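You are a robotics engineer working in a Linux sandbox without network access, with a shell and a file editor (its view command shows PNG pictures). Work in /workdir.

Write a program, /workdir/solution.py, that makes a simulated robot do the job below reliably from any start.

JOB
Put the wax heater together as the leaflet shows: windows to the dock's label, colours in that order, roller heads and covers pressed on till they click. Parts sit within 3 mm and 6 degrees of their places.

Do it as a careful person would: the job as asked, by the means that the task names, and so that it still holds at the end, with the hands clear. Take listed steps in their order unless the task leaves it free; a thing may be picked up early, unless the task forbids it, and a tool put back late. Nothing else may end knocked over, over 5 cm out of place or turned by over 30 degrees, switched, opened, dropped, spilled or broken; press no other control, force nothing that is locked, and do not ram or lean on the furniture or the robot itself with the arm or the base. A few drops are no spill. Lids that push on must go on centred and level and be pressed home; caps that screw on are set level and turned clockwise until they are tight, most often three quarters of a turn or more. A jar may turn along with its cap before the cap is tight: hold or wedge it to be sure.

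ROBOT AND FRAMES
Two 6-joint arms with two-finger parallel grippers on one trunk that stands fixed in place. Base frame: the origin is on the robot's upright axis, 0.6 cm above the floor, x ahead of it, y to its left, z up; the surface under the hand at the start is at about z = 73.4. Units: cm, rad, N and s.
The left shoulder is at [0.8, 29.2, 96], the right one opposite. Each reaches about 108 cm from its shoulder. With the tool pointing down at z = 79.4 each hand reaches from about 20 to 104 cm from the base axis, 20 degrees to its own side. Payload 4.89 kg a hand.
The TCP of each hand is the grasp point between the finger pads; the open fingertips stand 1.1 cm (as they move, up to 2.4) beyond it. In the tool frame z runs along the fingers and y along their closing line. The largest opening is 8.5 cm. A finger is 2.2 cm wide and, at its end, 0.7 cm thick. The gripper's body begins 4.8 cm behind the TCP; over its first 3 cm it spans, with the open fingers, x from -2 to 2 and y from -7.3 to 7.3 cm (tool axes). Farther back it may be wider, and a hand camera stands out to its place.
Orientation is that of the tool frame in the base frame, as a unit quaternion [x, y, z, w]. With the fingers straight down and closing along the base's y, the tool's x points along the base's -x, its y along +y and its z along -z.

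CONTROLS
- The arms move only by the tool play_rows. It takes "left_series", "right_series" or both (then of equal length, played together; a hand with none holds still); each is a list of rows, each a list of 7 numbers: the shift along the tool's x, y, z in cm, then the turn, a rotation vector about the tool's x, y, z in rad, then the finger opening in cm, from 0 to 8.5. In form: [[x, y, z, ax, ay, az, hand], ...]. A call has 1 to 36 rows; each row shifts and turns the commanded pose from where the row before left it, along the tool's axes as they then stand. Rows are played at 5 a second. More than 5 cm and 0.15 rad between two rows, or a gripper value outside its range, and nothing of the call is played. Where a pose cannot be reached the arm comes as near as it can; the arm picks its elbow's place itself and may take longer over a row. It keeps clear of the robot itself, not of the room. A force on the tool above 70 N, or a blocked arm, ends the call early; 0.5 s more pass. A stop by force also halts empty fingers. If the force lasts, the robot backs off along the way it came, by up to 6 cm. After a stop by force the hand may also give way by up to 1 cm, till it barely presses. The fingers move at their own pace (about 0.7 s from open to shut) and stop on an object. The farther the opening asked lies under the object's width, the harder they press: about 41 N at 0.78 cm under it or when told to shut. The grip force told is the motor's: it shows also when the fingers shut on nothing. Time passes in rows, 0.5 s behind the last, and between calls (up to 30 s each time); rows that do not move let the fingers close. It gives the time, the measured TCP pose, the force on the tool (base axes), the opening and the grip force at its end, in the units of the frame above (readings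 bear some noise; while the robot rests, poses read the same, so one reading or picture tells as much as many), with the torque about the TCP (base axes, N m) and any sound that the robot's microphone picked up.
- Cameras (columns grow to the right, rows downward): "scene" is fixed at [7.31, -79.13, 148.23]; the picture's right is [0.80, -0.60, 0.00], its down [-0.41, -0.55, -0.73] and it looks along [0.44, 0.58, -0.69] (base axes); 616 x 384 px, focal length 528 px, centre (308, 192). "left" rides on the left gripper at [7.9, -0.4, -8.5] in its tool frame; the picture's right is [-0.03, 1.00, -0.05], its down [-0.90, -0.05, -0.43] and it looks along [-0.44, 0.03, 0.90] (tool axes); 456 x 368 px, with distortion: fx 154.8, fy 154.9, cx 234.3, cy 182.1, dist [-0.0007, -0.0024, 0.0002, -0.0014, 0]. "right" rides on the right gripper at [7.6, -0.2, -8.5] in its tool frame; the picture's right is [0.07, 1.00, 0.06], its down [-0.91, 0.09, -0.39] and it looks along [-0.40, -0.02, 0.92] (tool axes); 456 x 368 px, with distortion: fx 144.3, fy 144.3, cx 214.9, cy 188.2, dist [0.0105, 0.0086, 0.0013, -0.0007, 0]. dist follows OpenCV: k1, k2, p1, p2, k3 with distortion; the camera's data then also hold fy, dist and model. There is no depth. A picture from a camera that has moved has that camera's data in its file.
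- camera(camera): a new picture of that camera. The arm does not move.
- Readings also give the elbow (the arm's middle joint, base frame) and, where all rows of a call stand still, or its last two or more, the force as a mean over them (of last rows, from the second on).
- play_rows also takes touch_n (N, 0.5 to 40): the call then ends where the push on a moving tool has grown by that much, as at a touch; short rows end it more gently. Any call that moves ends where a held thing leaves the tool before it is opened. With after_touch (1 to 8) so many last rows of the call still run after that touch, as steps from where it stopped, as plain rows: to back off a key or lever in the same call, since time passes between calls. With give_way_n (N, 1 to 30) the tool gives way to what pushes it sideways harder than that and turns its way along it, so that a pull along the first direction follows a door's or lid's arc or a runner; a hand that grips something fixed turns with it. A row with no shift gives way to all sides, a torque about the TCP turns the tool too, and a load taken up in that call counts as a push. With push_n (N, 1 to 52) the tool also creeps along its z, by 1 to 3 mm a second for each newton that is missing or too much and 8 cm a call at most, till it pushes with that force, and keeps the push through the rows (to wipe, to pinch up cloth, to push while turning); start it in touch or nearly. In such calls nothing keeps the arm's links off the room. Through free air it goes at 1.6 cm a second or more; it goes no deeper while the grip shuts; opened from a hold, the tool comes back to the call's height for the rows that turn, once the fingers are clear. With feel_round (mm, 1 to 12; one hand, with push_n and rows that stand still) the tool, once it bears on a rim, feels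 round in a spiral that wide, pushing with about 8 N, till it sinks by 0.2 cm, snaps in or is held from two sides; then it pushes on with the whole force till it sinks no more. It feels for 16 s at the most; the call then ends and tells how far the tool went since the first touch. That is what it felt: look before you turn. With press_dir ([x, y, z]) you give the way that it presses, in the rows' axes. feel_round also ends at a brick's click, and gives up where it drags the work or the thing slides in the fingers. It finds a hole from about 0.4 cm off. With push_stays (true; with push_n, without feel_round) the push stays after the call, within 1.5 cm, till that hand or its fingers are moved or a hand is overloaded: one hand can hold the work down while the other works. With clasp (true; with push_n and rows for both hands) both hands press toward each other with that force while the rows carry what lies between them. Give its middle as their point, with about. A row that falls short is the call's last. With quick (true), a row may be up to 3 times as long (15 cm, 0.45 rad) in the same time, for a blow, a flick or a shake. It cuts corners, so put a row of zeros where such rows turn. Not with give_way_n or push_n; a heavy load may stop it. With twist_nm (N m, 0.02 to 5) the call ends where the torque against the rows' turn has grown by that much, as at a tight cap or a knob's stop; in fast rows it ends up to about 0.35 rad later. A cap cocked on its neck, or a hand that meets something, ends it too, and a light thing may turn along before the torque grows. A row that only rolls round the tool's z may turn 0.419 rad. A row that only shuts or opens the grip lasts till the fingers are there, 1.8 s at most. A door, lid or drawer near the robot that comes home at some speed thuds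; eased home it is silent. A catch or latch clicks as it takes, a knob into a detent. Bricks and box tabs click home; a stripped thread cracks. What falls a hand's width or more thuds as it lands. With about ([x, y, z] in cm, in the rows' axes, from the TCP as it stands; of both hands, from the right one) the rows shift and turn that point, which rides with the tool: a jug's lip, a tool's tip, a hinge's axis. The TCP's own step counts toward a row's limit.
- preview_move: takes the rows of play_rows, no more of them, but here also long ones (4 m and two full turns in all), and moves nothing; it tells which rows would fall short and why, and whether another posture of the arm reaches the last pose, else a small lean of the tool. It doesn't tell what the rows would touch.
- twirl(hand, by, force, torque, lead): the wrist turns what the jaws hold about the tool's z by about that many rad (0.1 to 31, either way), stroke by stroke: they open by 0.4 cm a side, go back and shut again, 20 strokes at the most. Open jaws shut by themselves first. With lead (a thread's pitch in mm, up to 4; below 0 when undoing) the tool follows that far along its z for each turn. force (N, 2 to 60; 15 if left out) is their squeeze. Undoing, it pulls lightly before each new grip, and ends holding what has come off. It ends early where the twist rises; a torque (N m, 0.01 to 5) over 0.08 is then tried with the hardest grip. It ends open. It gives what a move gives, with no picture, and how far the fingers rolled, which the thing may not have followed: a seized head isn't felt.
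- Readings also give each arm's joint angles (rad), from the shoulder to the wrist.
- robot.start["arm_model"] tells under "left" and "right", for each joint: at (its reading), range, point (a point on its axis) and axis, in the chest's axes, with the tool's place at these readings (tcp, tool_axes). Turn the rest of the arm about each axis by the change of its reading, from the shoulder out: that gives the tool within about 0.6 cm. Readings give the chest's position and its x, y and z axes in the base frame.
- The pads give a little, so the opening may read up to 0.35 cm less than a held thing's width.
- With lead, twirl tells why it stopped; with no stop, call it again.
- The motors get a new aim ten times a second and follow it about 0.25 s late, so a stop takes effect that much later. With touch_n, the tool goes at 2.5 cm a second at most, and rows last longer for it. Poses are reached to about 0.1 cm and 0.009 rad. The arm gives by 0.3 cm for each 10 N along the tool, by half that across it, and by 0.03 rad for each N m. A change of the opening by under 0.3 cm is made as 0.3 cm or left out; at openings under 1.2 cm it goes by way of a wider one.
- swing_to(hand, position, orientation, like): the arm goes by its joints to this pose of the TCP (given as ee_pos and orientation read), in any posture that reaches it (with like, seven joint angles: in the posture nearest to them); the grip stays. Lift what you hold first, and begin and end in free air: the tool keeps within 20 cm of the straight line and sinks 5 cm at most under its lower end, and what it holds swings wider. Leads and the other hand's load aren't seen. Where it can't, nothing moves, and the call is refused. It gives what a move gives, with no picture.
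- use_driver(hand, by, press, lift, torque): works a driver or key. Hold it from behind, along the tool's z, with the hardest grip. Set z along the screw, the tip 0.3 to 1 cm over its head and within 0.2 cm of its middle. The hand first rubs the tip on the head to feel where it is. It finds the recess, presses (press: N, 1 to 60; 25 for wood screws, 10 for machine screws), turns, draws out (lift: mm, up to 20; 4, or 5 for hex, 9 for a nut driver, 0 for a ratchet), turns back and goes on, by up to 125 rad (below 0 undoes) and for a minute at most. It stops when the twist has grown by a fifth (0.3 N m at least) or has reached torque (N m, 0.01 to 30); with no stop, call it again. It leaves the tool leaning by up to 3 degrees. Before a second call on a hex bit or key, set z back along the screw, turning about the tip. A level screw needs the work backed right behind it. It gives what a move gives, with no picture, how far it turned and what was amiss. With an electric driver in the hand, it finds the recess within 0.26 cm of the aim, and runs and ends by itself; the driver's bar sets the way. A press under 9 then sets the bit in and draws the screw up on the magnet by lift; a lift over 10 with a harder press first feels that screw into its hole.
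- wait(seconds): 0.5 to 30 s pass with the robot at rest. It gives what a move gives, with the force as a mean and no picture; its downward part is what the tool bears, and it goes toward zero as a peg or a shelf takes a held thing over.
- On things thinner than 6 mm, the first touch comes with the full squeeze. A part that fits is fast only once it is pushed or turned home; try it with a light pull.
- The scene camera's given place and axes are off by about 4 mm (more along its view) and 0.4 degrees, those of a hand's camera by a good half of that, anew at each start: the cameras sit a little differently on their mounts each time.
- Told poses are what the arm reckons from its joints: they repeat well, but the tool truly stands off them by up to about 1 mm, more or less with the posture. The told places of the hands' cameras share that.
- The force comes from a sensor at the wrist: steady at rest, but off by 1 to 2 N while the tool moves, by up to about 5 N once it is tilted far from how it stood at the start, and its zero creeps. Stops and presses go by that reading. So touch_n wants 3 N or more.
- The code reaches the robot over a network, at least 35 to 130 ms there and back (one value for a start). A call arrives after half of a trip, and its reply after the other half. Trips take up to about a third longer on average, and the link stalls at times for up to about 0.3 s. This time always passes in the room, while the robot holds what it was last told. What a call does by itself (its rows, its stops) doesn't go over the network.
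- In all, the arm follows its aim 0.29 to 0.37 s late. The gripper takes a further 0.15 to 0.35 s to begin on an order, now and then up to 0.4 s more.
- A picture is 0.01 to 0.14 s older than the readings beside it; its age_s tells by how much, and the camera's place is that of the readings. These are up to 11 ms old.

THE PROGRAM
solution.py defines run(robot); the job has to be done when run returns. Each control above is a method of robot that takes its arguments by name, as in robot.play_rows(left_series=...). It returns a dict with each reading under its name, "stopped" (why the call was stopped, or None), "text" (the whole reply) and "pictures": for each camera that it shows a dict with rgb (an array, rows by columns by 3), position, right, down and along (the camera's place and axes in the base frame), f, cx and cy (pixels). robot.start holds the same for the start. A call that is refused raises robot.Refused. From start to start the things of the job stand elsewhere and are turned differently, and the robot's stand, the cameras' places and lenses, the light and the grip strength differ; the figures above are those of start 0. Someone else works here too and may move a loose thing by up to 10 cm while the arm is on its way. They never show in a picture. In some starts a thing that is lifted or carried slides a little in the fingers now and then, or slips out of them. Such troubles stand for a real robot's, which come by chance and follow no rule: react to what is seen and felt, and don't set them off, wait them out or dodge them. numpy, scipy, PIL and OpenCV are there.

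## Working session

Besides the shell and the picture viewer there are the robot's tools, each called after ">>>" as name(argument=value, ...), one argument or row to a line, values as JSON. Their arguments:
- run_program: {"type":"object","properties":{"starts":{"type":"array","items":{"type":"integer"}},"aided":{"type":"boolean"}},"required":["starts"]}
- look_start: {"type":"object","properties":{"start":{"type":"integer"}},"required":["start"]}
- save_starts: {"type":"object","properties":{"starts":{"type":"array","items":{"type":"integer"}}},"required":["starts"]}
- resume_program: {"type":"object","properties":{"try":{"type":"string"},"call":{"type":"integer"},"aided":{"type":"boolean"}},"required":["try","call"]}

Start 0 reads:
clock: 0.0
left_ee_pos: [55.55, 7.3, 106.58]
left_orientation: [0.0, 1.0, 0.0, 0.0]
left_ft_force: [0.0, 0.0, 0.0]
left_wrist_torque: [0.0, 0.0, 0.0]
left_opening: 8.53
left_gripper_force: 0.0
left_joint angles: [0.387, 0.246, 0.0, 1.491, 1.737, 1.571, 0.387]
left_elbow: [15.31, 37.5, 137.19]
right_ee_pos: [56.93, -52.54, 106.56]
right_orientation: [0.0, 1.0, 0.0, -0.001]
right_ft_force: [0.0, 0.0, 0.0]
right_wrist_torque: [0.0, 0.0, 0.0]
right_opening: 8.53
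right_gripper_force: 0.1
right_joint angles: [-0.464, 0.044, 0.0, 1.724, 1.768, 1.573, -0.464]
right_elbow: [7.91, -42.19, 138.5]
chest position: [-0.0, 0.01, 95.99]
chest axes: [[1.0, -0.0002, 0.0], [0.0002, 1.0, 0.0], [0.0, 0.0, 1.0]]
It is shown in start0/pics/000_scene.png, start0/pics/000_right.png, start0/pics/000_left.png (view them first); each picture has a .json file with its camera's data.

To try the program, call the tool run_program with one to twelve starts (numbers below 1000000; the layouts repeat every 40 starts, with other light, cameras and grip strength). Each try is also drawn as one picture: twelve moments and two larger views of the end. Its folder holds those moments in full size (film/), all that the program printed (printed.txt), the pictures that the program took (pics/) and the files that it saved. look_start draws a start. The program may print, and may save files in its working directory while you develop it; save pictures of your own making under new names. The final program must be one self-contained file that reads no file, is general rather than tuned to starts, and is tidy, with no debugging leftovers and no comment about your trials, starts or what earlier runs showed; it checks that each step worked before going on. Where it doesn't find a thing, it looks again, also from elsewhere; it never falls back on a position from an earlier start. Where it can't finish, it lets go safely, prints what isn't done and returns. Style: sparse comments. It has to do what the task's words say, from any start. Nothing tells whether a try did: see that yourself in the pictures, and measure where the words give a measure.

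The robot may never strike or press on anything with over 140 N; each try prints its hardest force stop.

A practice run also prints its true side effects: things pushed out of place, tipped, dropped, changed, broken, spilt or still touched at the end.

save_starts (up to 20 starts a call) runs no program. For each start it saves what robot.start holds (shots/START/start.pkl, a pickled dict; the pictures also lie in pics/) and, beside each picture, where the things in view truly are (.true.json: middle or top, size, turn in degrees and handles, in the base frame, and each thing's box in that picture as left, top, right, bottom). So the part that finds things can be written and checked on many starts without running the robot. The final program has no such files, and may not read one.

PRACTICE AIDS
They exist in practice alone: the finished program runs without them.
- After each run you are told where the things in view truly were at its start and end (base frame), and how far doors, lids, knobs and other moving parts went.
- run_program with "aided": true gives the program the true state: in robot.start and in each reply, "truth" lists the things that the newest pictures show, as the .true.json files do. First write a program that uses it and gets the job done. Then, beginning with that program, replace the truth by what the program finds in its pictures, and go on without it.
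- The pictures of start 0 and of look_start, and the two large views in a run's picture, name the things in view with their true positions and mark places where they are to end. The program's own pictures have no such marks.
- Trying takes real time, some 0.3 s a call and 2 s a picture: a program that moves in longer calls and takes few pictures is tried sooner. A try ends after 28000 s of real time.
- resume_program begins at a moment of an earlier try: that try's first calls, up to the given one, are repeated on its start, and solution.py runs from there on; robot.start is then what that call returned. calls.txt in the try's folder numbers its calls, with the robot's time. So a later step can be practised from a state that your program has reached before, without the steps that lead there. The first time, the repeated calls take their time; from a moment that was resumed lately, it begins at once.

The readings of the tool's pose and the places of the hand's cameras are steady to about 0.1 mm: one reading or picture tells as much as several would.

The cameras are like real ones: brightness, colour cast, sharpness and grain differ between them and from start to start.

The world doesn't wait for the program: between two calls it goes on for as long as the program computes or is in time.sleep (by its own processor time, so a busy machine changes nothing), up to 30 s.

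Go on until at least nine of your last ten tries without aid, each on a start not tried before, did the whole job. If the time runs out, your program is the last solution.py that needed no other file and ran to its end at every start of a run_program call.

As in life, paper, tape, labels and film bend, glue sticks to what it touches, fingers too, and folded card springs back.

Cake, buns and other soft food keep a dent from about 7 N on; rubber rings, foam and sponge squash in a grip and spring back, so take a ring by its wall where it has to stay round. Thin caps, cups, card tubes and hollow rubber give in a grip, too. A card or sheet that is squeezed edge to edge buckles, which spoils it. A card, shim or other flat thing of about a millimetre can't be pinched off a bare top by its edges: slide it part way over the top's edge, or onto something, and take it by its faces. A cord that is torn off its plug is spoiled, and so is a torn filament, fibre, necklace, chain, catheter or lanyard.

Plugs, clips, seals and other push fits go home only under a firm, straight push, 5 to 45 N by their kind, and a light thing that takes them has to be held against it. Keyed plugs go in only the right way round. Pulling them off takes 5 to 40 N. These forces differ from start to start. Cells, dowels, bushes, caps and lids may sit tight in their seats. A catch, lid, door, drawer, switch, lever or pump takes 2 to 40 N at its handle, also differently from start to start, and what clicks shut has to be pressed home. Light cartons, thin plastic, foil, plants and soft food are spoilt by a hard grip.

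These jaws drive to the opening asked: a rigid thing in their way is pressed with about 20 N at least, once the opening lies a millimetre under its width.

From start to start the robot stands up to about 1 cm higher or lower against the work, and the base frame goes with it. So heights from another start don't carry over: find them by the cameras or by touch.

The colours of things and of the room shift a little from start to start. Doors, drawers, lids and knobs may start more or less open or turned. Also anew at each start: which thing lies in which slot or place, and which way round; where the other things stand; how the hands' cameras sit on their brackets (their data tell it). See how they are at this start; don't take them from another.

View /workdir/start0/pics/000_scene.png

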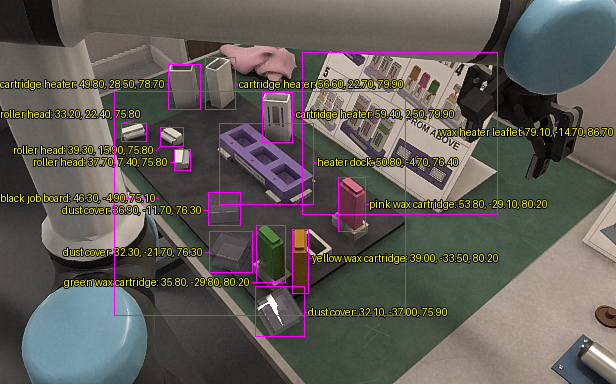

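View /workdir/start0/pics/000_right.png

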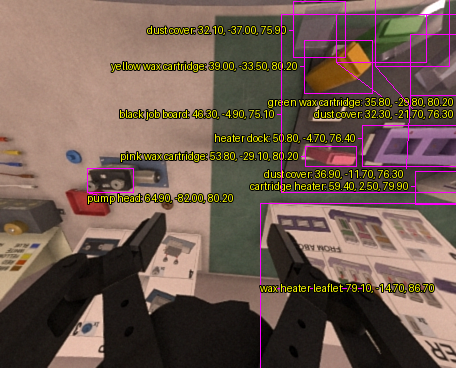

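View /workdir/start0/pics/000_left.png

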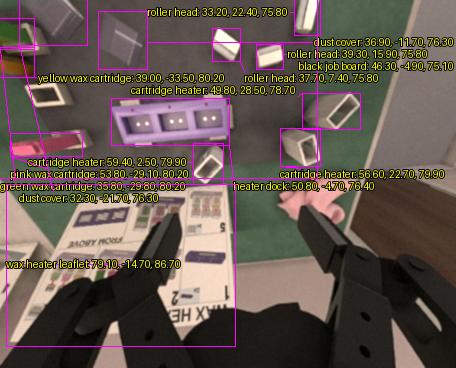

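```bash
cd /workdir; ls -laR . | head -50; for f in start0/pics/*.json; do echo $f; cat $f; echo; done; nproc; free -g; python3 -c "import cv2,scipy,numpy;print(cv2.__version__,scipy.__version__,numpy.__version__)"; pip list 2>/dev/null
```

```text
.:
total 16
drwxr-xr-x  4 agent agent 4096 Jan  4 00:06 .
drwxr-xr-x 22 root  root  4096 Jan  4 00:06 ..
drwxr-xr-x  2 agent agent 4096 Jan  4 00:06 pics
drwxr-xr-x  3 agent agent 4096 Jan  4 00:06 start0

./pics:
total 8
drwxr-xr-x 2 agent agent 4096 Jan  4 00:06 .
drwxr-xr-x 4 agent agent 4096 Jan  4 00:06 ..

./start0:
total 12
drwxr-xr-x 3 agent agent 4096 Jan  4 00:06 .
drwxr-xr-x 4 agent agent 4096 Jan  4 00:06 ..
drwxr-xr-x 2 agent agent 4096 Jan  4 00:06 pics

./start0/pics:
total 916
drwxr-xr-x 2 agent agent   4096 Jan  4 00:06 .
drwxr-xr-x 3 agent agent   4096 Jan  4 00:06 ..
-rw-r--r-- 1 agent agent    274 Jan  1  1970 000_left.json
-rw-r--r-- 1 agent agent 256296 Jan  1  1970 000_left.png
-rw-r--r-- 1 agent agent    277 Jan  1  1970 000_right.json
-rw-r--r-- 1 agent agent 267814 Jan  1  1970 000_right.png
-rw-r--r-- 1 agent agent    196 Jan  1  1970 000_scene.json
-rw-r--r-- 1 agent agent 387842 Jan  1  1970 000_scene.png
start0/pics/000_left.json
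{"position": [47.57, 6.86, 115.13], "right": [0.0299, 0.9983, 0.0493], "down": [0.8996, -0.0484, 0.434], "along": [0.4356, 0.0314, -0.8995], "f": 154.8, "cx": 234.3, "cy": 182.1, "fy": 154.9, "dist": [-0.0007, -0.0024, 0.0002, -0.0014, 0], "model": "radial", "age_s": 0.043}
start0/pics/000_right.json
{"position": [49.24, -52.81, 115.22], "right": [-0.0729, 0.9957, -0.0569], "down": [0.9156, 0.0895, 0.3921], "along": [0.3954, -0.0236, -0.9182], "f": 144.3, "cx": 214.9, "cy": 188.2, "fy": 144.3, "dist": [0.0105, 0.0086, 0.0013, -0.0007, 0], "model": "radial", "age_s": 0.032}
start0/pics/000_scene.json
{"position": [7.31, -79.13, 148.23], "right": [0.7996, -0.6005, 0.0], "down": [-0.4117, -0.5483, -0.7279], "along": [0.4371, 0.5821, -0.6857], "f": 527.5, "cx": 308.0, "cy": 192.0, "age_s": 0.097}
2
               total        used        free      shared  buff/cache   available
Mem:               3           0           3           0           0           3
Swap:              0           0           0
4.12.0 1.16.1 2.3.5
```

>>> save_starts(
  starts=[0,1,2,3,4,5,6,7,8,9,10,11,12,13,14,15,16,17,18,19],
)

```text
shots/0: start.pkl, pics/000_scene.true.json, pics/000_right.true.json, pics/000_left.true.json
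shots/1: start.pkl, pics/000_scene.true.json, pics/000_right.true.json, pics/000_left.true.json
shots/2: start.pkl, pics/000_scene.true.json, pics/000_right.true.json, pics/000_left.true.json
shots/3: start.pkl, pics/000_scene.true.json, pics/000_right.true.json, pics/000_left.true.json
shots/4: start.pkl, pics/000_scene.true.json, pics/000_right.true.json, pics/000_left.true.json
shots/5: start.pkl, pics/000_scene.true.json, pics/000_right.true.json, pics/000_left.true.json
shots/6: start.pkl, pics/000_scene.true.json, pics/000_right.true.json, pics/000_left.true.json
shots/7: start.pkl, pics/000_scene.true.json, pics/000_right.true.json, pics/000_left.true.json
shots/8: start.pkl, pics/000_scene.true.json, pics/000_right.true.json, pics/000_left.true.json
shots/9: start.pkl, pics/000_scene.true.json, pics/000_right.true.json, pics/000_left.true.json
shots/10: start.pkl, pics/000_scene.true.json, pics/000_right.true.json, pics/000_left.true.json
shots/11: start.pkl, pics/000_scene.true.json, pics/000_right.true.json, pics/000_left.true.json
shots/12: start.pkl, pics/000_scene.true.json, pics/000_right.true.json, pics/000_left.true.json
shots/13: start.pkl, pics/000_scene.true.json, pics/000_right.true.json, pics/000_left.true.json
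shots/14: start.pkl, pics/000_scene.true.json, pics/000_right.true.json, pics/000_left.true.json
shots/15: start.pkl, pics/000_scene.true.json, pics/000_right.true.json, pics/000_left.true.json
shots/16: start.pkl, pics/000_scene.true.json, pics/000_right.true.json, pics/000_left.true.json
shots/17: start.pkl, pics/000_scene.true.json, pics/000_right.true.json, pics/000_left.true.json
shots/18: start.pkl, pics/000_scene.true.json, pics/000_right.true.json, pics/000_left.true.json
shots/19: start.pkl, pics/000_scene.true.json, pics/000_right.true.json, pics/000_left.true.json
```

```bash
cd /workdir; ls -R shots | head -40; cat shots/0/pics/*scene.true.json; which gcc g++ python3; python3 -V; python3 -c "import pkgutil;print([m.name for m in pkgutil.iter_modules() if 'site-packages' in str(m.module_finder) or 'dist-packages' in str(m.module_finder)])"
```

```text
shots:
0
1
10
11
12
13
14
15
16
17
18
19
2
3
4
5
6
7
8
9

shots/0:
pics
start.pkl

shots/0/pics:
000_left.json
000_left.png
000_left.true.json
000_right.json
000_right.png
000_right.true.json
000_scene.json
000_scene.png
000_scene.true.json

shots/1:
pics
start.pkl
{"time_s": 0.0, "things": [{"name": "cartridge heater", "centre": [59.4, 2.5, 79.9], "size": [5.6, 3.4, 10.6], "yaw": -46.0, "tilt": 0, "foot_top_z": [74.6, 85.2], "box": [262, 92, 292, 142]}, {"name": "yellow wax cartridge", "centre": [39.0, -33.5, 80.2], "size": [4.7, 2.3, 11.2], "yaw": 54.0, "tilt": 0, "foot_top_z": [74.6, 85.8], "box": [292, 229, 308, 293]}, {"name": "cartridge heater", "centre": [56.6, 22.7, 79.9], "size": [5.6, 3.4, 10.6], "yaw": -156.0, "tilt": 0, "foot_top_z": [74.6, 85.2], "box": [205, 57, 235, 109]}, {"name": "pink wax cartridge", "centre": [53.8, -29.1, 80.2], "size": [4.7, 2.3, 11.2], "yaw": 91.0, "tilt": 0, "foot_top_z":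 [74.6, 85.8], "box": [338, 177, 365, 231]}, {"name": "cartridge heater", "centre": [49.8, 28.5, 78.7], "size": [5.6, 3.4, 10.6], "yaw": 141.0, "tilt": 0, "foot_top_z": [73.4, 84.0], "box": [168, 64, 200, 109]}, {"name": "green wax cartridge", "centre": [35.8, -29.8, 80.2], "size": [4.7, 2.3, 11.2], "yaw": -88.0, "tilt": 0, "foot_top_z": [74.6, 85.8], "box": [256, 225, 285, 282]}, {"name": "roller head", "centre": [37.7, 7.4, 75.8], "size": [4.7, 2.3, 2.9], "yaw": 58.0, "tilt": 90, "foot_top_z": [74.6, 76.9], "box": [174, 149, 190, 170]}, {"name": "dust cover", "centre": [32.3, -21.7, 76.3], "size": [5.6, 3.4, 5.6], "yaw": 34.0, "tilt": 90, "foot_top_z": [74.6, 78.0], "box": [209, 231, 252, 272]}, {"name": "roller head", "centre": [39.3, 15.9, 75.8], "size": [4.7, 2.3, 2.9], "yaw": -78.0, "tilt": 90, "foot_top_z": [74.6, 76.9], "box": [160, 127, 183, 146]}, {"name": "dust cover", "centre": [32.1, -37.0, 75.9], "size": [5.6, 3.4, 5.6], "yaw": 177.0, "tilt": 72, "foot_top_z": [73.4, 78.4], "box": [255, 286, 304, 336]}, {"name": "roller head", "centre": [33.2, 22.4, 75.8], "size": [4.7, 2.3, 2.9], "yaw": -8.0, "tilt": 90, "foot_top_z": [74.6, 76.9], "box": [121, 123, 146, 141]}, {"name": "dust cover", "centre": [36.9, -11.7, 76.3], "size": [5.6, 3.4, 5.6], "yaw": 58.0, "tilt": 90, "foot_top_z": [74.6, 78.0], "box": [208, 192, 240, 225]}, {"name": "heater dock", "centre": [50.8, -4.7, 76.4], "size": [23.6, 7.6, 3.6], "yaw": -88.0, "tilt": 0, "foot_top_z": [74.6, 78.2], "box": [219, 123, 313, 204]}, {"name": "black job board", "centre": [46.3, -4.9, 75.1], "size": [60.0, 33.0, 3.4], "yaw": -88.0, "tilt": 0, "foot_top_z": [73.4, 76.8], "box": [114, 91, 405, 315]}, {"name": "pump head", "centre": [64.9, -82.0, 80.2], "size": [10.6, 5.2, 2.4], "yaw": -88.0, "tilt": 0, "foot_top_z":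 [79.0, 81.4]}, {"name": "wax heater leaflet", "centre": [79.1, -14.7, 86.7], "size": [42.0, 19.3, 26.5], "yaw": -87.0, "tilt": 0, "foot_top_z": [73.4, 99.9], "box": [302, 52, 497, 214]}]}/bin/python3
Python 3.13.15
['OpenGL', 'PIL', 'absl', 'etils', 'fsspec', 'glfw', 'importlib_resources', 'mujoco', 'numpy', 'scipy', 'typing_extensions', 'zipp']which: no gcc in (/usr/local/sbin:/usr/local/bin:/usr/sbin:/usr/bin:/sbin:/bin)
which: no g++ in (/usr/local/sbin:/usr/local/bin:/usr/sbin:/usr/bin:/sbin:/bin)
```

>>> save_starts(
  starts=[20,21,22,23,24,25,26,27,28,29,30,31,32,33,34,35,36,37,38,39],
)

```text
shots/20: start.pkl, pics/000_scene.true.json, pics/000_right.true.json, pics/000_left.true.json
shots/21: start.pkl, pics/000_scene.true.json, pics/000_right.true.json, pics/000_left.true.json
shots/22: start.pkl, pics/000_scene.true.json, pics/000_right.true.json, pics/000_left.true.json
shots/23: start.pkl, pics/000_scene.true.json, pics/000_right.true.json, pics/000_left.true.json
shots/24: start.pkl, pics/000_scene.true.json, pics/000_right.true.json, pics/000_left.true.json
shots/25: start.pkl, pics/000_scene.true.json, pics/000_right.true.json, pics/000_left.true.json
shots/26: start.pkl, pics/000_scene.true.json, pics/000_right.true.json, pics/000_left.true.json
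shots/27: start.pkl, pics/000_scene.true.json, pics/000_right.true.json, pics/000_left.true.json
shots/28: start.pkl, pics/000_scene.true.json, pics/000_right.true.json, pics/000_left.true.json
shots/29: start.pkl, pics/000_scene.true.json, pics/000_right.true.json, pics/000_left.true.json
shots/30: start.pkl, pics/000_scene.true.json, pics/000_right.true.json, pics/000_left.true.json
shots/31: start.pkl, pics/000_scene.true.json, pics/000_right.true.json, pics/000_left.true.json
shots/32: start.pkl, pics/000_scene.true.json, pics/000_right.true.json, pics/000_left.true.json
shots/33: start.pkl, pics/000_scene.true.json, pics/000_right.true.json, pics/000_left.true.json
shots/34: start.pkl, pics/000_scene.true.json, pics/000_right.true.json, pics/000_left.true.json
shots/35: start.pkl, pics/000_scene.true.json, pics/000_right.true.json, pics/000_left.true.json
shots/36: start.pkl, pics/000_scene.true.json, pics/000_right.true.json, pics/000_left.true.json
shots/37: start.pkl, pics/000_scene.true.json, pics/000_right.true.json, pics/000_left.true.json
shots/38: start.pkl, pics/000_scene.true.json, pics/000_right.true.json, pics/000_left.true.json
shots/39: start.pkl, pics/000_scene.true.json, pics/000_right.true.json, pics/000_left.true.json
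```

```bash
cd /workdir; python3 -c "
import pickle,json
s=pickle.load(open('shots/0/start.pkl','rb'))
for k,v in s.items():
    if k=='pictures':
        for c,p in v.items(): print(c,{a:(b.shape if hasattr(b,'shape') else b) for a,b in p.items()})
    else: print(k,v)
for i in range(1,6):
    print(i)
    for t in json.load(open(f'shots/{i}/pics/000_scene.true.json'))['things']: print('  ',t)
"
python3 -c "
import cv2,numpy as np
im=cv2.imread('shots/0/pics/000_scene.png'); cv2.imwrite('/tmp/a.png',cv2.resize(im,None,fx=3,fy=3,interpolation=cv2.INTER_CUBIC))
ims=[cv2.imread(f'shots/{i}/pics/000_scene.png') for i in range(1,10)]
cv2.imwrite('/tmp/b.png',np.vstack([np.hstack(ims[i:i+3]) for i in (0,3,6)]))
"
```

```text
stopped None
text clock: 0.0
left_ee_pos: [55.55, 7.3, 106.58]
left_orientation: [0.0, 1.0, 0.0, 0.0]
left_ft_force: [0.0, 0.0, 0.0]
left_wrist_torque: [0.0, 0.0, 0.0]
left_opening: 8.53
left_gripper_force: 0.0
left_joint angles: [0.387, 0.246, 0.0, 1.491, 1.737, 1.571, 0.387]
left_elbow: [15.31, 37.5, 137.19]
right_ee_pos: [56.93, -52.54, 106.56]
right_orientation: [0.0, 1.0, 0.0, -0.001]
right_ft_force: [0.0, 0.0, 0.0]
right_wrist_torque: [0.0, 0.0, 0.0]
right_opening: 8.53
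right_gripper_force: 0.1
right_joint angles: [-0.464, 0.044, 0.0, 1.724, 1.768, 1.573, -0.464]
right_elbow: [7.91, -42.19, 138.5]
chest position: [-0.0, 0.01, 95.99]
chest axes: [[1.0, -0.0002, 0.0], [0.0002, 1.0, 0.0], [0.0, 0.0, 1.0]]
clock 0.0
left_ee_pos [55.55, 7.3, 106.58]
left_orientation [0.0, 1.0, 0.0, 0.0]
left_ft_force [0.0, 0.0, 0.0]
left_wrist_torque [0.0, 0.0, 0.0]
left_opening 8.53
left_gripper_force 0.0
left_joint angles [0.387, 0.246, 0.0, 1.491, 1.737, 1.571, 0.387]
left_elbow [15.31, 37.5, 137.19]
right_ee_pos [56.93, -52.54, 106.56]
right_orientation [0.0, 1.0, 0.0, -0.001]
right_ft_force [0.0, 0.0, 0.0]
right_wrist_torque [0.0, 0.0, 0.0]
right_opening 8.53
right_gripper_force 0.1
right_joint angles [-0.464, 0.044, 0.0, 1.724, 1.768, 1.573, -0.464]
right_elbow [7.91, -42.19, 138.5]
chest position [-0.0, 0.01, 95.99]
chest axes [[1.0, -0.0002, 0.0], [0.0002, 1.0, 0.0], [0.0, 0.0, 1.0]]
scene {'position': (3,), 'right': (3,), 'down': (3,), 'along': (3,), 'f': 527.5, 'cx': 308.0, 'cy': 192.0, 'age_s': 0.097, 'rgb': (384, 616, 3)}
right {'position': (3,), 'right': (3,), 'down': (3,), 'along': (3,), 'f': 144.3, 'cx': 214.9, 'cy': 188.2, 'fy': 144.3, 'dist': (5,), 'model': 'radial', 'age_s': 0.032, 'rgb': (368, 456, 3)}
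left {'position': (3,), 'right': (3,), 'down': (3,), 'along': (3,), 'f': 154.8, 'cx': 234.3, 'cy': 182.1, 'fy': 154.9, 'dist': (5,), 'model': 'radial', 'age_s': 0.043, 'rgb': (368, 456, 3)}
arm_model {'left': {'at': [0.38711, 0.24539, 0.0, 1.49051, 1.7359, 1.57027, 0.38676], 'range': [[-2.96706, 2.96706], [-1.65806, 1.95477], [0.0, 0.0], [0.03491, 2.86234], [-1.15192, 4.76475], [-2.96706, 2.96706], [-3.05433, 3.05433]], 'point': [[6.0, 42.0, 0.0], [0.79, 29.22, 0.0], [0.79, 29.22, 0.0], [15.3, 37.45, 41.23], [51.1, 22.86, 34.78], [46.31, 11.1, 34.78], [55.57, 7.32, 24.78]], 'axis': [[0.0, 0.0, -1.0], [0.3775, 0.926, 0.0], [0.0, 0.0, 0.0], [0.3775, 0.926, 0.0], [-0.3775, -0.926, 0.0], [0.926, -0.3775, 0.0], [0.0002, 0.0005, 1.0]], 'slides': [False, False, False, False, False, False, False], 'tcp': [55.56, 7.31, 10.58], 'tool_axes': [[-1.0, 0.0004, 0.0002], [0.0004, 1.0, -0.0005], [-0.0002, -0.0005, -1.0]]}, 'right': {'at': [-0.46356, 0.04311, 0.0, 1.72491, 1.76732, 1.57202, -0.46408], 'range': [[-2.96706, 2.96706], [-1.65806, 1.95477], [0.0, 0.0], [0.03491, 2.86234], [-1.15192, 4.76475], [-2.96706, 2.96706], [-3.05433, 3.05433]], 'point': [[6.0, -42.0, 0.0], [12.17, -29.66, 0.0], [12.17, -29.66, 0.0], [7.95, -42.19, 42.46], [42.33, -59.38, 34.78], [48.01, -48.02, 34.78], [56.95, -52.5, 24.78]], 'axis': [[0.0, 0.0, 1.0], [0.4472, 0.8944, 0.0], [0.0, 0.0, 0.0], [0.4472, 0.8944, 0.0], [-0.4472, -0.8944, 0.0], [-0.8944, 0.4472, 0.0006], [-0.001, -0.0008, -1.0]], 'slides': [False, False, False, False, False, False, False], 'tcp': [56.93, -52.52, 10.57], 'tool_axes': [[-1.0, -0.0005, 0.001], [-0.0005, 1.0, -0.0008], [-0.001, -0.0008, -1.0]]}}
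1
   {'name': 'cartridge heater', 'centre': [73.9, 25.0, 80.5], 'size': [5.6, 3.4, 10.6], 'yaw': 56.0, 'tilt': 0, 'foot_top_z': [75.2, 85.8], 'box': [256, 236, 287, 282]}
   {'name': 'yellow wax cartridge', 'centre': [93.9, -15.9, 80.8], 'size': [4.7, 2.3, 11.2], 'yaw': 119.0, 'tilt': 0, 'foot_top_z': [75.2, 86.4], 'box': [312, 116, 322, 150]}
   {'name': 'cartridge heater', 'centre': [59.4, 18.6, 80.5], 'size': [5.6, 3.4, 10.6], 'yaw': 106.0, 'tilt': 0, 'foot_top_z': [75.2, 85.8], 'box': [329, 250, 356, 302]}
   {'name': 'pink wax cartridge', 'centre': [90.8, -19.9, 80.8], 'size': [4.7, 2.3, 11.2], 'yaw': -76.0, 'tilt': 0, 'foot_top_z': [75.2, 86.4], 'box': [326, 114, 340, 153]}
   {'name': 'cartridge heater', 'centre': [64.5, 29.0, 80.5], 'size': [5.6, 3.4, 10.6], 'yaw': 78.0, 'tilt': 0, 'foot_top_z': [75.2, 85.8], 'box': [275, 271, 308, 323]}
   {'name': 'green wax cartridge', 'centre': [81.6, -32.5, 79.6], 'size': [4.7, 2.3, 11.2], 'yaw': 89.0, 'tilt': 0, 'foot_top_z': [74.0, 85.2]}
   {'name': 'roller head', 'centre': [86.6, 8.4, 76.3], 'size': [4.7, 2.3, 2.9], 'yaw': 179.0, 'tilt': 90, 'foot_top_z': [75.2, 77.5], 'box': [272, 193, 291, 211]}
   {'name': 'dust cover', 'centre': [60.5, 2.8, 76.9], 'size': [5.6, 3.4, 5.6], 'yaw': 31.0, 'tilt': 90, 'foot_top_z': [75.2, 78.6], 'box': [363, 224, 388, 253]}
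   {'name': 'roller head', 'centre': [50.0, 25.0, 75.1], 'size': [4.7, 2.3, 2.9], 'yaw': -59.0, 'tilt': 90, 'foot_top_z': [74.0, 76.3], 'box': [352, 325, 368, 353]}
   {'name': 'dust cover', 'centre': [74.5, -9.9, 76.9], 'size': [5.6, 3.4, 5.6], 'yaw': -64.0, 'tilt': 90, 'foot_top_z': [75.2, 78.6], 'box': [346, 177, 359, 196]}
   {'name': 'roller head', 'centre': [85.6, -9.5, 76.3], 'size': [4.7, 2.3, 2.9], 'yaw': -157.0, 'tilt': 90, 'foot_top_z': [75.2, 77.5], 'box': [317, 162, 334, 175]}
   {'name': 'dust cover', 'centre': [64.4, 10.7, 76.9], 'size': [5.6, 3.4, 5.6], 'yaw': 153.0, 'tilt': 90, 'foot_top_z': [75.2, 78.6], 'box': [328, 234, 361, 262]}
   {'name': 'heater dock', 'centre': [79.9, 4.3, 77.0], 'size': [23.6, 7.6, 3.6], 'yaw': -60.0, 'tilt': 0, 'foot_top_z': [75.2, 78.8], 'box': [287, 168, 330, 245]}
   {'name': 'black job board', 'centre': [76.0, 2.0, 75.7], 'size': [60.0, 33.0, 3.4], 'yaw': -60.0, 'tilt': 0, 'foot_top_z': [74.0, 77.4], 'box': [234, 137, 390, 330]}
2
   {'name': 'cartridge heater', 'centre': [44.3, -0.7, 81.4], 'size': [5.6, 3.4, 10.6], 'yaw': 175.0, 'tilt': 0, 'foot_top_z': [76.1, 86.7], 'box': [251, 178, 281, 229]}
   {'name': 'yellow wax cartridge', 'centre': [61.5, -39.7, 76.1], 'size': [4.7, 2.3, 11.2], 'yaw': -180.0, 'tilt': 90, 'foot_top_z': [74.9, 77.2], 'box': [421, 258, 484, 306]}
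   {'name': 'cartridge heater', 'centre': [75.2, 10.9, 81.4], 'size': [5.6, 3.4, 10.6], 'yaw': -97.0, 'tilt': 0, 'foot_top_z': [76.1, 86.7], 'box': [323, 125, 344, 167]}
   {'name': 'pink wax cartridge', 'centre': [67.2, -38.3, 76.1], 'size': [4.7, 2.3, 11.2], 'yaw': -174.0, 'tilt': 90, 'foot_top_z': [74.9, 77.2], 'box': [432, 244, 494, 287]}
   {'name': 'cartridge heater', 'centre': [66.4, 32.8, 80.2], 'size': [5.6, 3.4, 10.6], 'yaw': 131.0, 'tilt': 0, 'foot_top_z': [74.9, 85.5], 'box': [254, 113, 276, 150]}
   {'name': 'green wax cartridge', 'centre': [45.2, -42.1, 76.1], 'size': [4.7, 2.3, 11.2], 'yaw': -15.0, 'tilt': 90, 'foot_top_z': [74.9, 77.2], 'box': [379, 303, 437, 366]}
   {'name': 'roller head', 'centre': [53.3, 29.0, 77.3], 'size': [4.7, 2.3, 2.9], 'yaw': -48.0, 'tilt': 90, 'foot_top_z': [76.1, 78.5], 'box': [226, 152, 245, 163]}
   {'name': 'dust cover', 'centre': [51.4, 13.0, 77.8], 'size': [5.6, 3.4, 5.6], 'yaw': 162.0, 'tilt': 90, 'foot_top_z': [76.1, 79.5], 'box': [247, 170, 272, 189]}
   {'name': 'roller head', 'centre': [68.1, -19.9, 77.3], 'size': [4.7, 2.3, 2.9], 'yaw': 64.0, 'tilt': 90, 'foot_top_z': [76.1, 78.4], 'box': [388, 208, 406, 228]}
   {'name': 'dust cover', 'centre': [48.7, -8.3, 78.9], 'size': [5.6, 3.4, 5.6], 'yaw': 84.0, 'tilt': 0, 'foot_top_z': [76.1, 81.7], 'box': [290, 203, 315, 239]}
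   {'name': 'roller head', 'centre': [75.0, 26.4, 77.3], 'size': [4.7, 2.3, 2.9], 'yaw': 111.0, 'tilt': 90, 'foot_top_z': [76.1, 78.4], 'box': [291, 135, 308, 146]}
   {'name': 'dust cover', 'centre': [74.3, -22.8, 77.8], 'size': [5.6, 3.4, 5.6], 'yaw': 22.0, 'tilt': 90, 'foot_top_z': [76.1, 79.5], 'box': [409, 198, 441, 226]}
   {'name': 'black job board', 'centre': [60.8, -1.2, 76.6], 'size': [60.0, 33.0, 3.4], 'yaw': -91.0, 'tilt': 0, 'foot_top_z': [74.9, 78.3], 'box': [211, 142, 460, 301]}
   {'name': 'heater dock', 'centre': [65.3, -1.2, 77.9], 'size': [23.6, 7.6, 3.6], 'yaw': -91.0, 'tilt': 0, 'foot_top_z': [76.1, 79.7], 'box': [297, 158, 379, 217]}
3
   {'name': 'cartridge heater', 'centre': [54.8, 28.4, 81.2], 'size': [5.6, 3.4, 10.6], 'yaw': 17.0, 'tilt': 0, 'foot_top_z': [75.9, 86.5], 'box': [306, 243, 328, 280]}
   {'name': 'yellow wax cartridge', 'centre': [49.6, -33.6, 80.3], 'size': [4.7, 2.3, 11.2], 'yaw': 133.0, 'tilt': 0, 'foot_top_z': [74.7, 85.9], 'box': [299, 125, 302, 150]}
   {'name': 'cartridge heater', 'centre': [71.2, 15.6, 81.2], 'size': [5.6, 3.4, 10.6], 'yaw': -96.0, 'tilt': 0, 'foot_top_z': [75.9, 86.5], 'box': [250, 217, 264, 254]}
   {'name': 'pink wax cartridge', 'centre': [57.3, -26.1, 81.5], 'size': [4.7, 2.3, 11.2], 'yaw': 75.0, 'tilt': 0, 'foot_top_z': [75.9, 87.1], 'box': [283, 133, 292, 161]}
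   {'name': 'cartridge heater', 'centre': [66.3, 25.5, 81.2], 'size': [5.6, 3.4, 10.6], 'yaw': 132.0, 'tilt': 0, 'foot_top_z': [75.9, 86.5], 'box': [265, 239, 287, 278]}
   {'name': 'green wax cartridge', 'centre': [58.1, -35.6, 80.3], 'size': [4.7, 2.3, 11.2], 'yaw': 150.0, 'tilt': 0, 'foot_top_z': [74.7, 85.9], 'box': [276, 123, 289, 150]}
   {'name': 'roller head', 'centre': [71.2, -2.0, 77.0], 'size': [4.7, 2.3, 2.9], 'yaw': -158.0, 'tilt': 90, 'foot_top_z': [75.9, 78.2], 'box': [246, 199, 262, 212]}
   {'name': 'dust cover', 'centre': [43.5, 4.7, 77.6], 'size': [5.6, 3.4, 5.6], 'yaw': -21.0, 'tilt': 90, 'foot_top_z': [75.9, 79.3], 'box': [330, 201, 350, 222]}
   {'name': 'roller head', 'centre': [48.3, 13.4, 77.0], 'size': [4.7, 2.3, 2.9], 'yaw': -38.0, 'tilt': 90, 'foot_top_z': [75.9, 78.2], 'box': [321, 227, 338, 240]}
   {'name': 'dust cover', 'centre': [49.2, 20.4, 77.6], 'size': [5.6, 3.4, 5.6], 'yaw': -31.0, 'tilt': 90, 'foot_top_z': [75.9, 79.3], 'box': [324, 236, 342, 260]}
   {'name': 'roller head', 'centre': [73.5, 5.9, 77.0], 'size': [4.7, 2.3, 2.9], 'yaw': 129.0, 'tilt': 90, 'foot_top_z': [75.9, 78.2], 'box': [241, 216, 251, 229]}
   {'name': 'dust cover', 'centre': [51.4, -15.5, 77.6], 'size': [5.6, 3.4, 5.6], 'yaw': 109.0, 'tilt': 90, 'foot_top_z': [75.9, 79.3]}
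   {'name': 'heater dock', 'centre': [61.7, -1.9, 77.7], 'size': [23.6, 7.6, 3.6], 'yaw': -105.0, 'tilt': 0, 'foot_top_z': [75.9, 79.5], 'box': [265, 175, 298, 232]}
   {'name': 'black job board', 'centre': [57.3, -0.7, 76.4], 'size': [60.0, 33.0, 3.4], 'yaw': -105.0, 'tilt': 0, 'foot_top_z': [74.7, 78.1], 'box': [228, 150, 350, 284]}
   {'name': 'wax heater leaflet', 'centre': [89.3, -14.2, 87.9], 'size': [42.0, 19.3, 26.5], 'yaw': -119.0, 'tilt': 0, 'foot_top_z': [74.7, 101.2], 'box': [137, 94, 251, 240]}
4
   {'name': 'cartridge heater', 'centre': [34.0, 34.8, 76.6], 'size': [5.6, 3.4, 10.6], 'yaw': -120.0, 'tilt': 90, 'foot_top_z': [74.9, 78.3], 'box': [275, 272, 340, 349]}
   {'name': 'yellow wax cartridge', 'centre': [41.3, -35.5, 80.5], 'size': [4.7, 2.3, 11.2], 'yaw': -2.0, 'tilt': 0, 'foot_top_z': [74.9, 86.1], 'box': [415, 42, 444, 91]}
   {'name': 'cartridge heater', 'centre': [29.7, 24.5, 81.4], 'size': [5.6, 3.4, 10.6], 'yaw': 83.0, 'tilt': 0, 'foot_top_z': [76.1, 86.7], 'box': [343, 219, 384, 291]}
   {'name': 'pink wax cartridge', 'centre': [50.2, -25.6, 81.7], 'size': [4.7, 2.3, 11.2], 'yaw': 91.0, 'tilt': 0, 'foot_top_z': [76.1, 87.3], 'box': [369, 45, 389, 90]}
   {'name': 'cartridge heater', 'centre': [47.4, 32.4, 80.2], 'size': [5.6, 3.4, 10.6], 'yaw': 42.0, 'tilt': 0, 'foot_top_z': [74.9, 85.5], 'box': [221, 219, 263, 280]}
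   {'name': 'green wax cartridge', 'centre': [51.5, -40.9, 76.0], 'size': [4.7, 2.3, 11.2], 'yaw': -13.0, 'tilt': 90, 'foot_top_z': [74.9, 77.2], 'box': [386, 48, 416, 77]}
   {'name': 'roller head', 'centre': [36.7, 22.4, 77.2], 'size': [4.7, 2.3, 2.9], 'yaw': -165.0, 'tilt': 90, 'foot_top_z': [76.1, 78.4], 'box': [315, 233, 345, 256]}
   {'name': 'dust cover', 'centre': [47.7, -18.0, 77.8], 'size': [5.6, 3.4, 5.6], 'yaw': 107.0, 'tilt': 90, 'foot_top_z': [76.1, 79.5], 'box': [359, 91, 387, 120]}
   {'name': 'roller head', 'centre': [44.5, 20.7, 77.2], 'size': [4.7, 2.3, 2.9], 'yaw': 171.0, 'tilt': 90, 'foot_top_z': [76.1, 78.4], 'box': [283, 208, 312, 235]}
   {'name': 'dust cover', 'centre': [28.7, 13.2, 77.8], 'size': [5.6, 3.4, 5.6], 'yaw': 49.0, 'tilt': 90, 'foot_top_z': [76.1, 79.5], 'box': [374, 206, 417, 248]}
   {'name': 'roller head', 'centre': [57.2, 6.0, 77.2], 'size': [4.7, 2.3, 2.9], 'yaw': 51.0, 'tilt': 90, 'foot_top_z': [76.1, 78.4], 'box': [268, 145, 293, 164]}
   {'name': 'dust cover', 'centre': [34.3, -12.4, 77.8], 'size': [5.6, 3.4, 5.6], 'yaw': -30.0, 'tilt': 90, 'foot_top_z': [76.1, 79.5], 'box': [400, 122, 439, 153]}
   {'name': 'wax heater leaflet', 'centre': [75.2, -9.1, 88.2], 'size': [42.0, 19.3, 26.5], 'yaw': -93.0, 'tilt': 0, 'foot_top_z': [74.9, 101.4], 'box': [159, 8, 331, 163]}
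   {'name': 'towel', 'centre': [73.1, 35.3, 77.4], 'corners': [[70.1, 24.7, 76.4], [73.6, 24.5, 76.0], [82.4, 41.9, 77.9], [67.0, 47.7, 76.0]], 'top_z': 81.9, 'own_corners': [[83.2, 38.8, 77.1], [79.4, 28.8, 75.2], [79.7, 30.0, 75.8], [67.0, 47.7, 76.0]], 'lies_open': 0.23, 'box': [50, 177, 174, 283]}
   {'name': 'heater dock', 'centre': [47.8, -1.2, 77.9], 'size': [23.6, 7.6, 3.6], 'yaw': -89.0, 'tilt': 0, 'foot_top_z': [76.1, 79.7], 'box': [293, 105, 378, 192]}
   {'name': 'black job board', 'centre': [43.3, -1.2, 76.6], 'size': [60.0, 33.0, 3.4], 'yaw': -89.0, 'tilt': 0, 'foot_top_z': [74.9, 78.3], 'box': [205, 71, 477, 304]}
5
   {'name': 'cartridge heater', 'centre': [65.1, 11.6, 81.3], 'size': [5.6, 3.4, 10.6], 'yaw': -64.0, 'tilt': 0, 'foot_top_z': [76.0, 86.6], 'box': [318, 195, 341, 251]}
   {'name': 'yellow wax cartridge', 'centre': [69.3, -26.0, 80.4], 'size': [4.7, 2.3, 11.2], 'yaw': 29.0, 'tilt': 0, 'foot_top_z': [74.8, 86.0], 'box': [325, 131, 341, 152]}
   {'name': 'cartridge heater', 'centre': [87.5, 40.5, 80.1], 'size': [5.6, 3.4, 10.6], 'yaw': 92.0, 'tilt': 0, 'foot_top_z': [74.8, 85.4], 'box': [152, 293, 194, 358]}
   {'name': 'pink wax cartridge', 'centre': [77.3, -17.5, 81.6], 'size': [4.7, 2.3, 11.2], 'yaw': 78.0, 'tilt': 0, 'foot_top_z': [76.0, 87.2], 'box': [292, 119, 307, 158]}
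   {'name': 'cartridge heater', 'centre': [83.0, 29.8, 81.3], 'size': [5.6, 3.4, 10.6], 'yaw': -174.0, 'tilt': 0, 'foot_top_z': [76.0, 86.6], 'box': [198, 250, 239, 303]}
   {'name': 'green wax cartridge', 'centre': [78.8, -26.8, 80.4], 'size': [4.7, 2.3, 11.2], 'yaw': 38.0, 'tilt': 0, 'foot_top_z': [74.8, 86.0], 'box': [291, 107, 310, 144]}
   {'name': 'roller head', 'centre': [79.2, 22.7, 77.2], 'size': [4.7, 2.3, 2.9], 'yaw': 148.0, 'tilt': 90, 'foot_top_z': [76.0, 78.3], 'box': [239, 253, 265, 277]}
   {'name': 'dust cover', 'centre': [85.5, -16.1, 77.7], 'size': [5.6, 3.4, 5.6], 'yaw': -112.0, 'tilt': 90, 'foot_top_z': [76.0, 79.4], 'box': [254, 141, 284, 167]}
   {'name': 'roller head', 'centre': [85.2, -3.5, 77.2], 'size': [4.7, 2.3, 2.9], 'yaw': -96.0, 'tilt': 90, 'foot_top_z': [76.0, 78.3], 'box': [248, 175, 266, 193]}
   {'name': 'dust cover', 'centre': [59.6, -23.3, 76.5], 'size': [5.6, 3.4, 5.6], 'yaw': 170.0, 'tilt': 90, 'foot_top_z': [74.8, 78.2], 'box': [364, 141, 380, 164]}
   {'name': 'roller head', 'centre': [72.9, 37.4, 77.2], 'size': [4.7, 2.3, 2.9], 'yaw': -109.0, 'tilt': 90, 'foot_top_z': [76.0, 78.3], 'box': [248, 317, 275, 348]}
   {'name': 'dust cover', 'centre': [70.0, 24.9, 77.7], 'size': [5.6, 3.4, 5.6], 'yaw': 64.0, 'tilt': 90, 'foot_top_z': [76.0, 79.4], 'box': [273, 259, 312, 300]}
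   {'name': 'black job board', 'centre': [75.9, 7.8, 76.5], 'size': [60.0, 33.0, 3.4], 'yaw': -102.0, 'tilt': 0, 'foot_top_z': [74.8, 78.2], 'box': [143, 142, 387, 361]}
   {'name': 'heater dock', 'centre': [80.3, 6.9, 77.8], 'size': [23.6, 7.6, 3.6], 'yaw': -102.0, 'tilt': 0, 'foot_top_z': [76.0, 79.6], 'box': [225, 174, 301, 256]}
```

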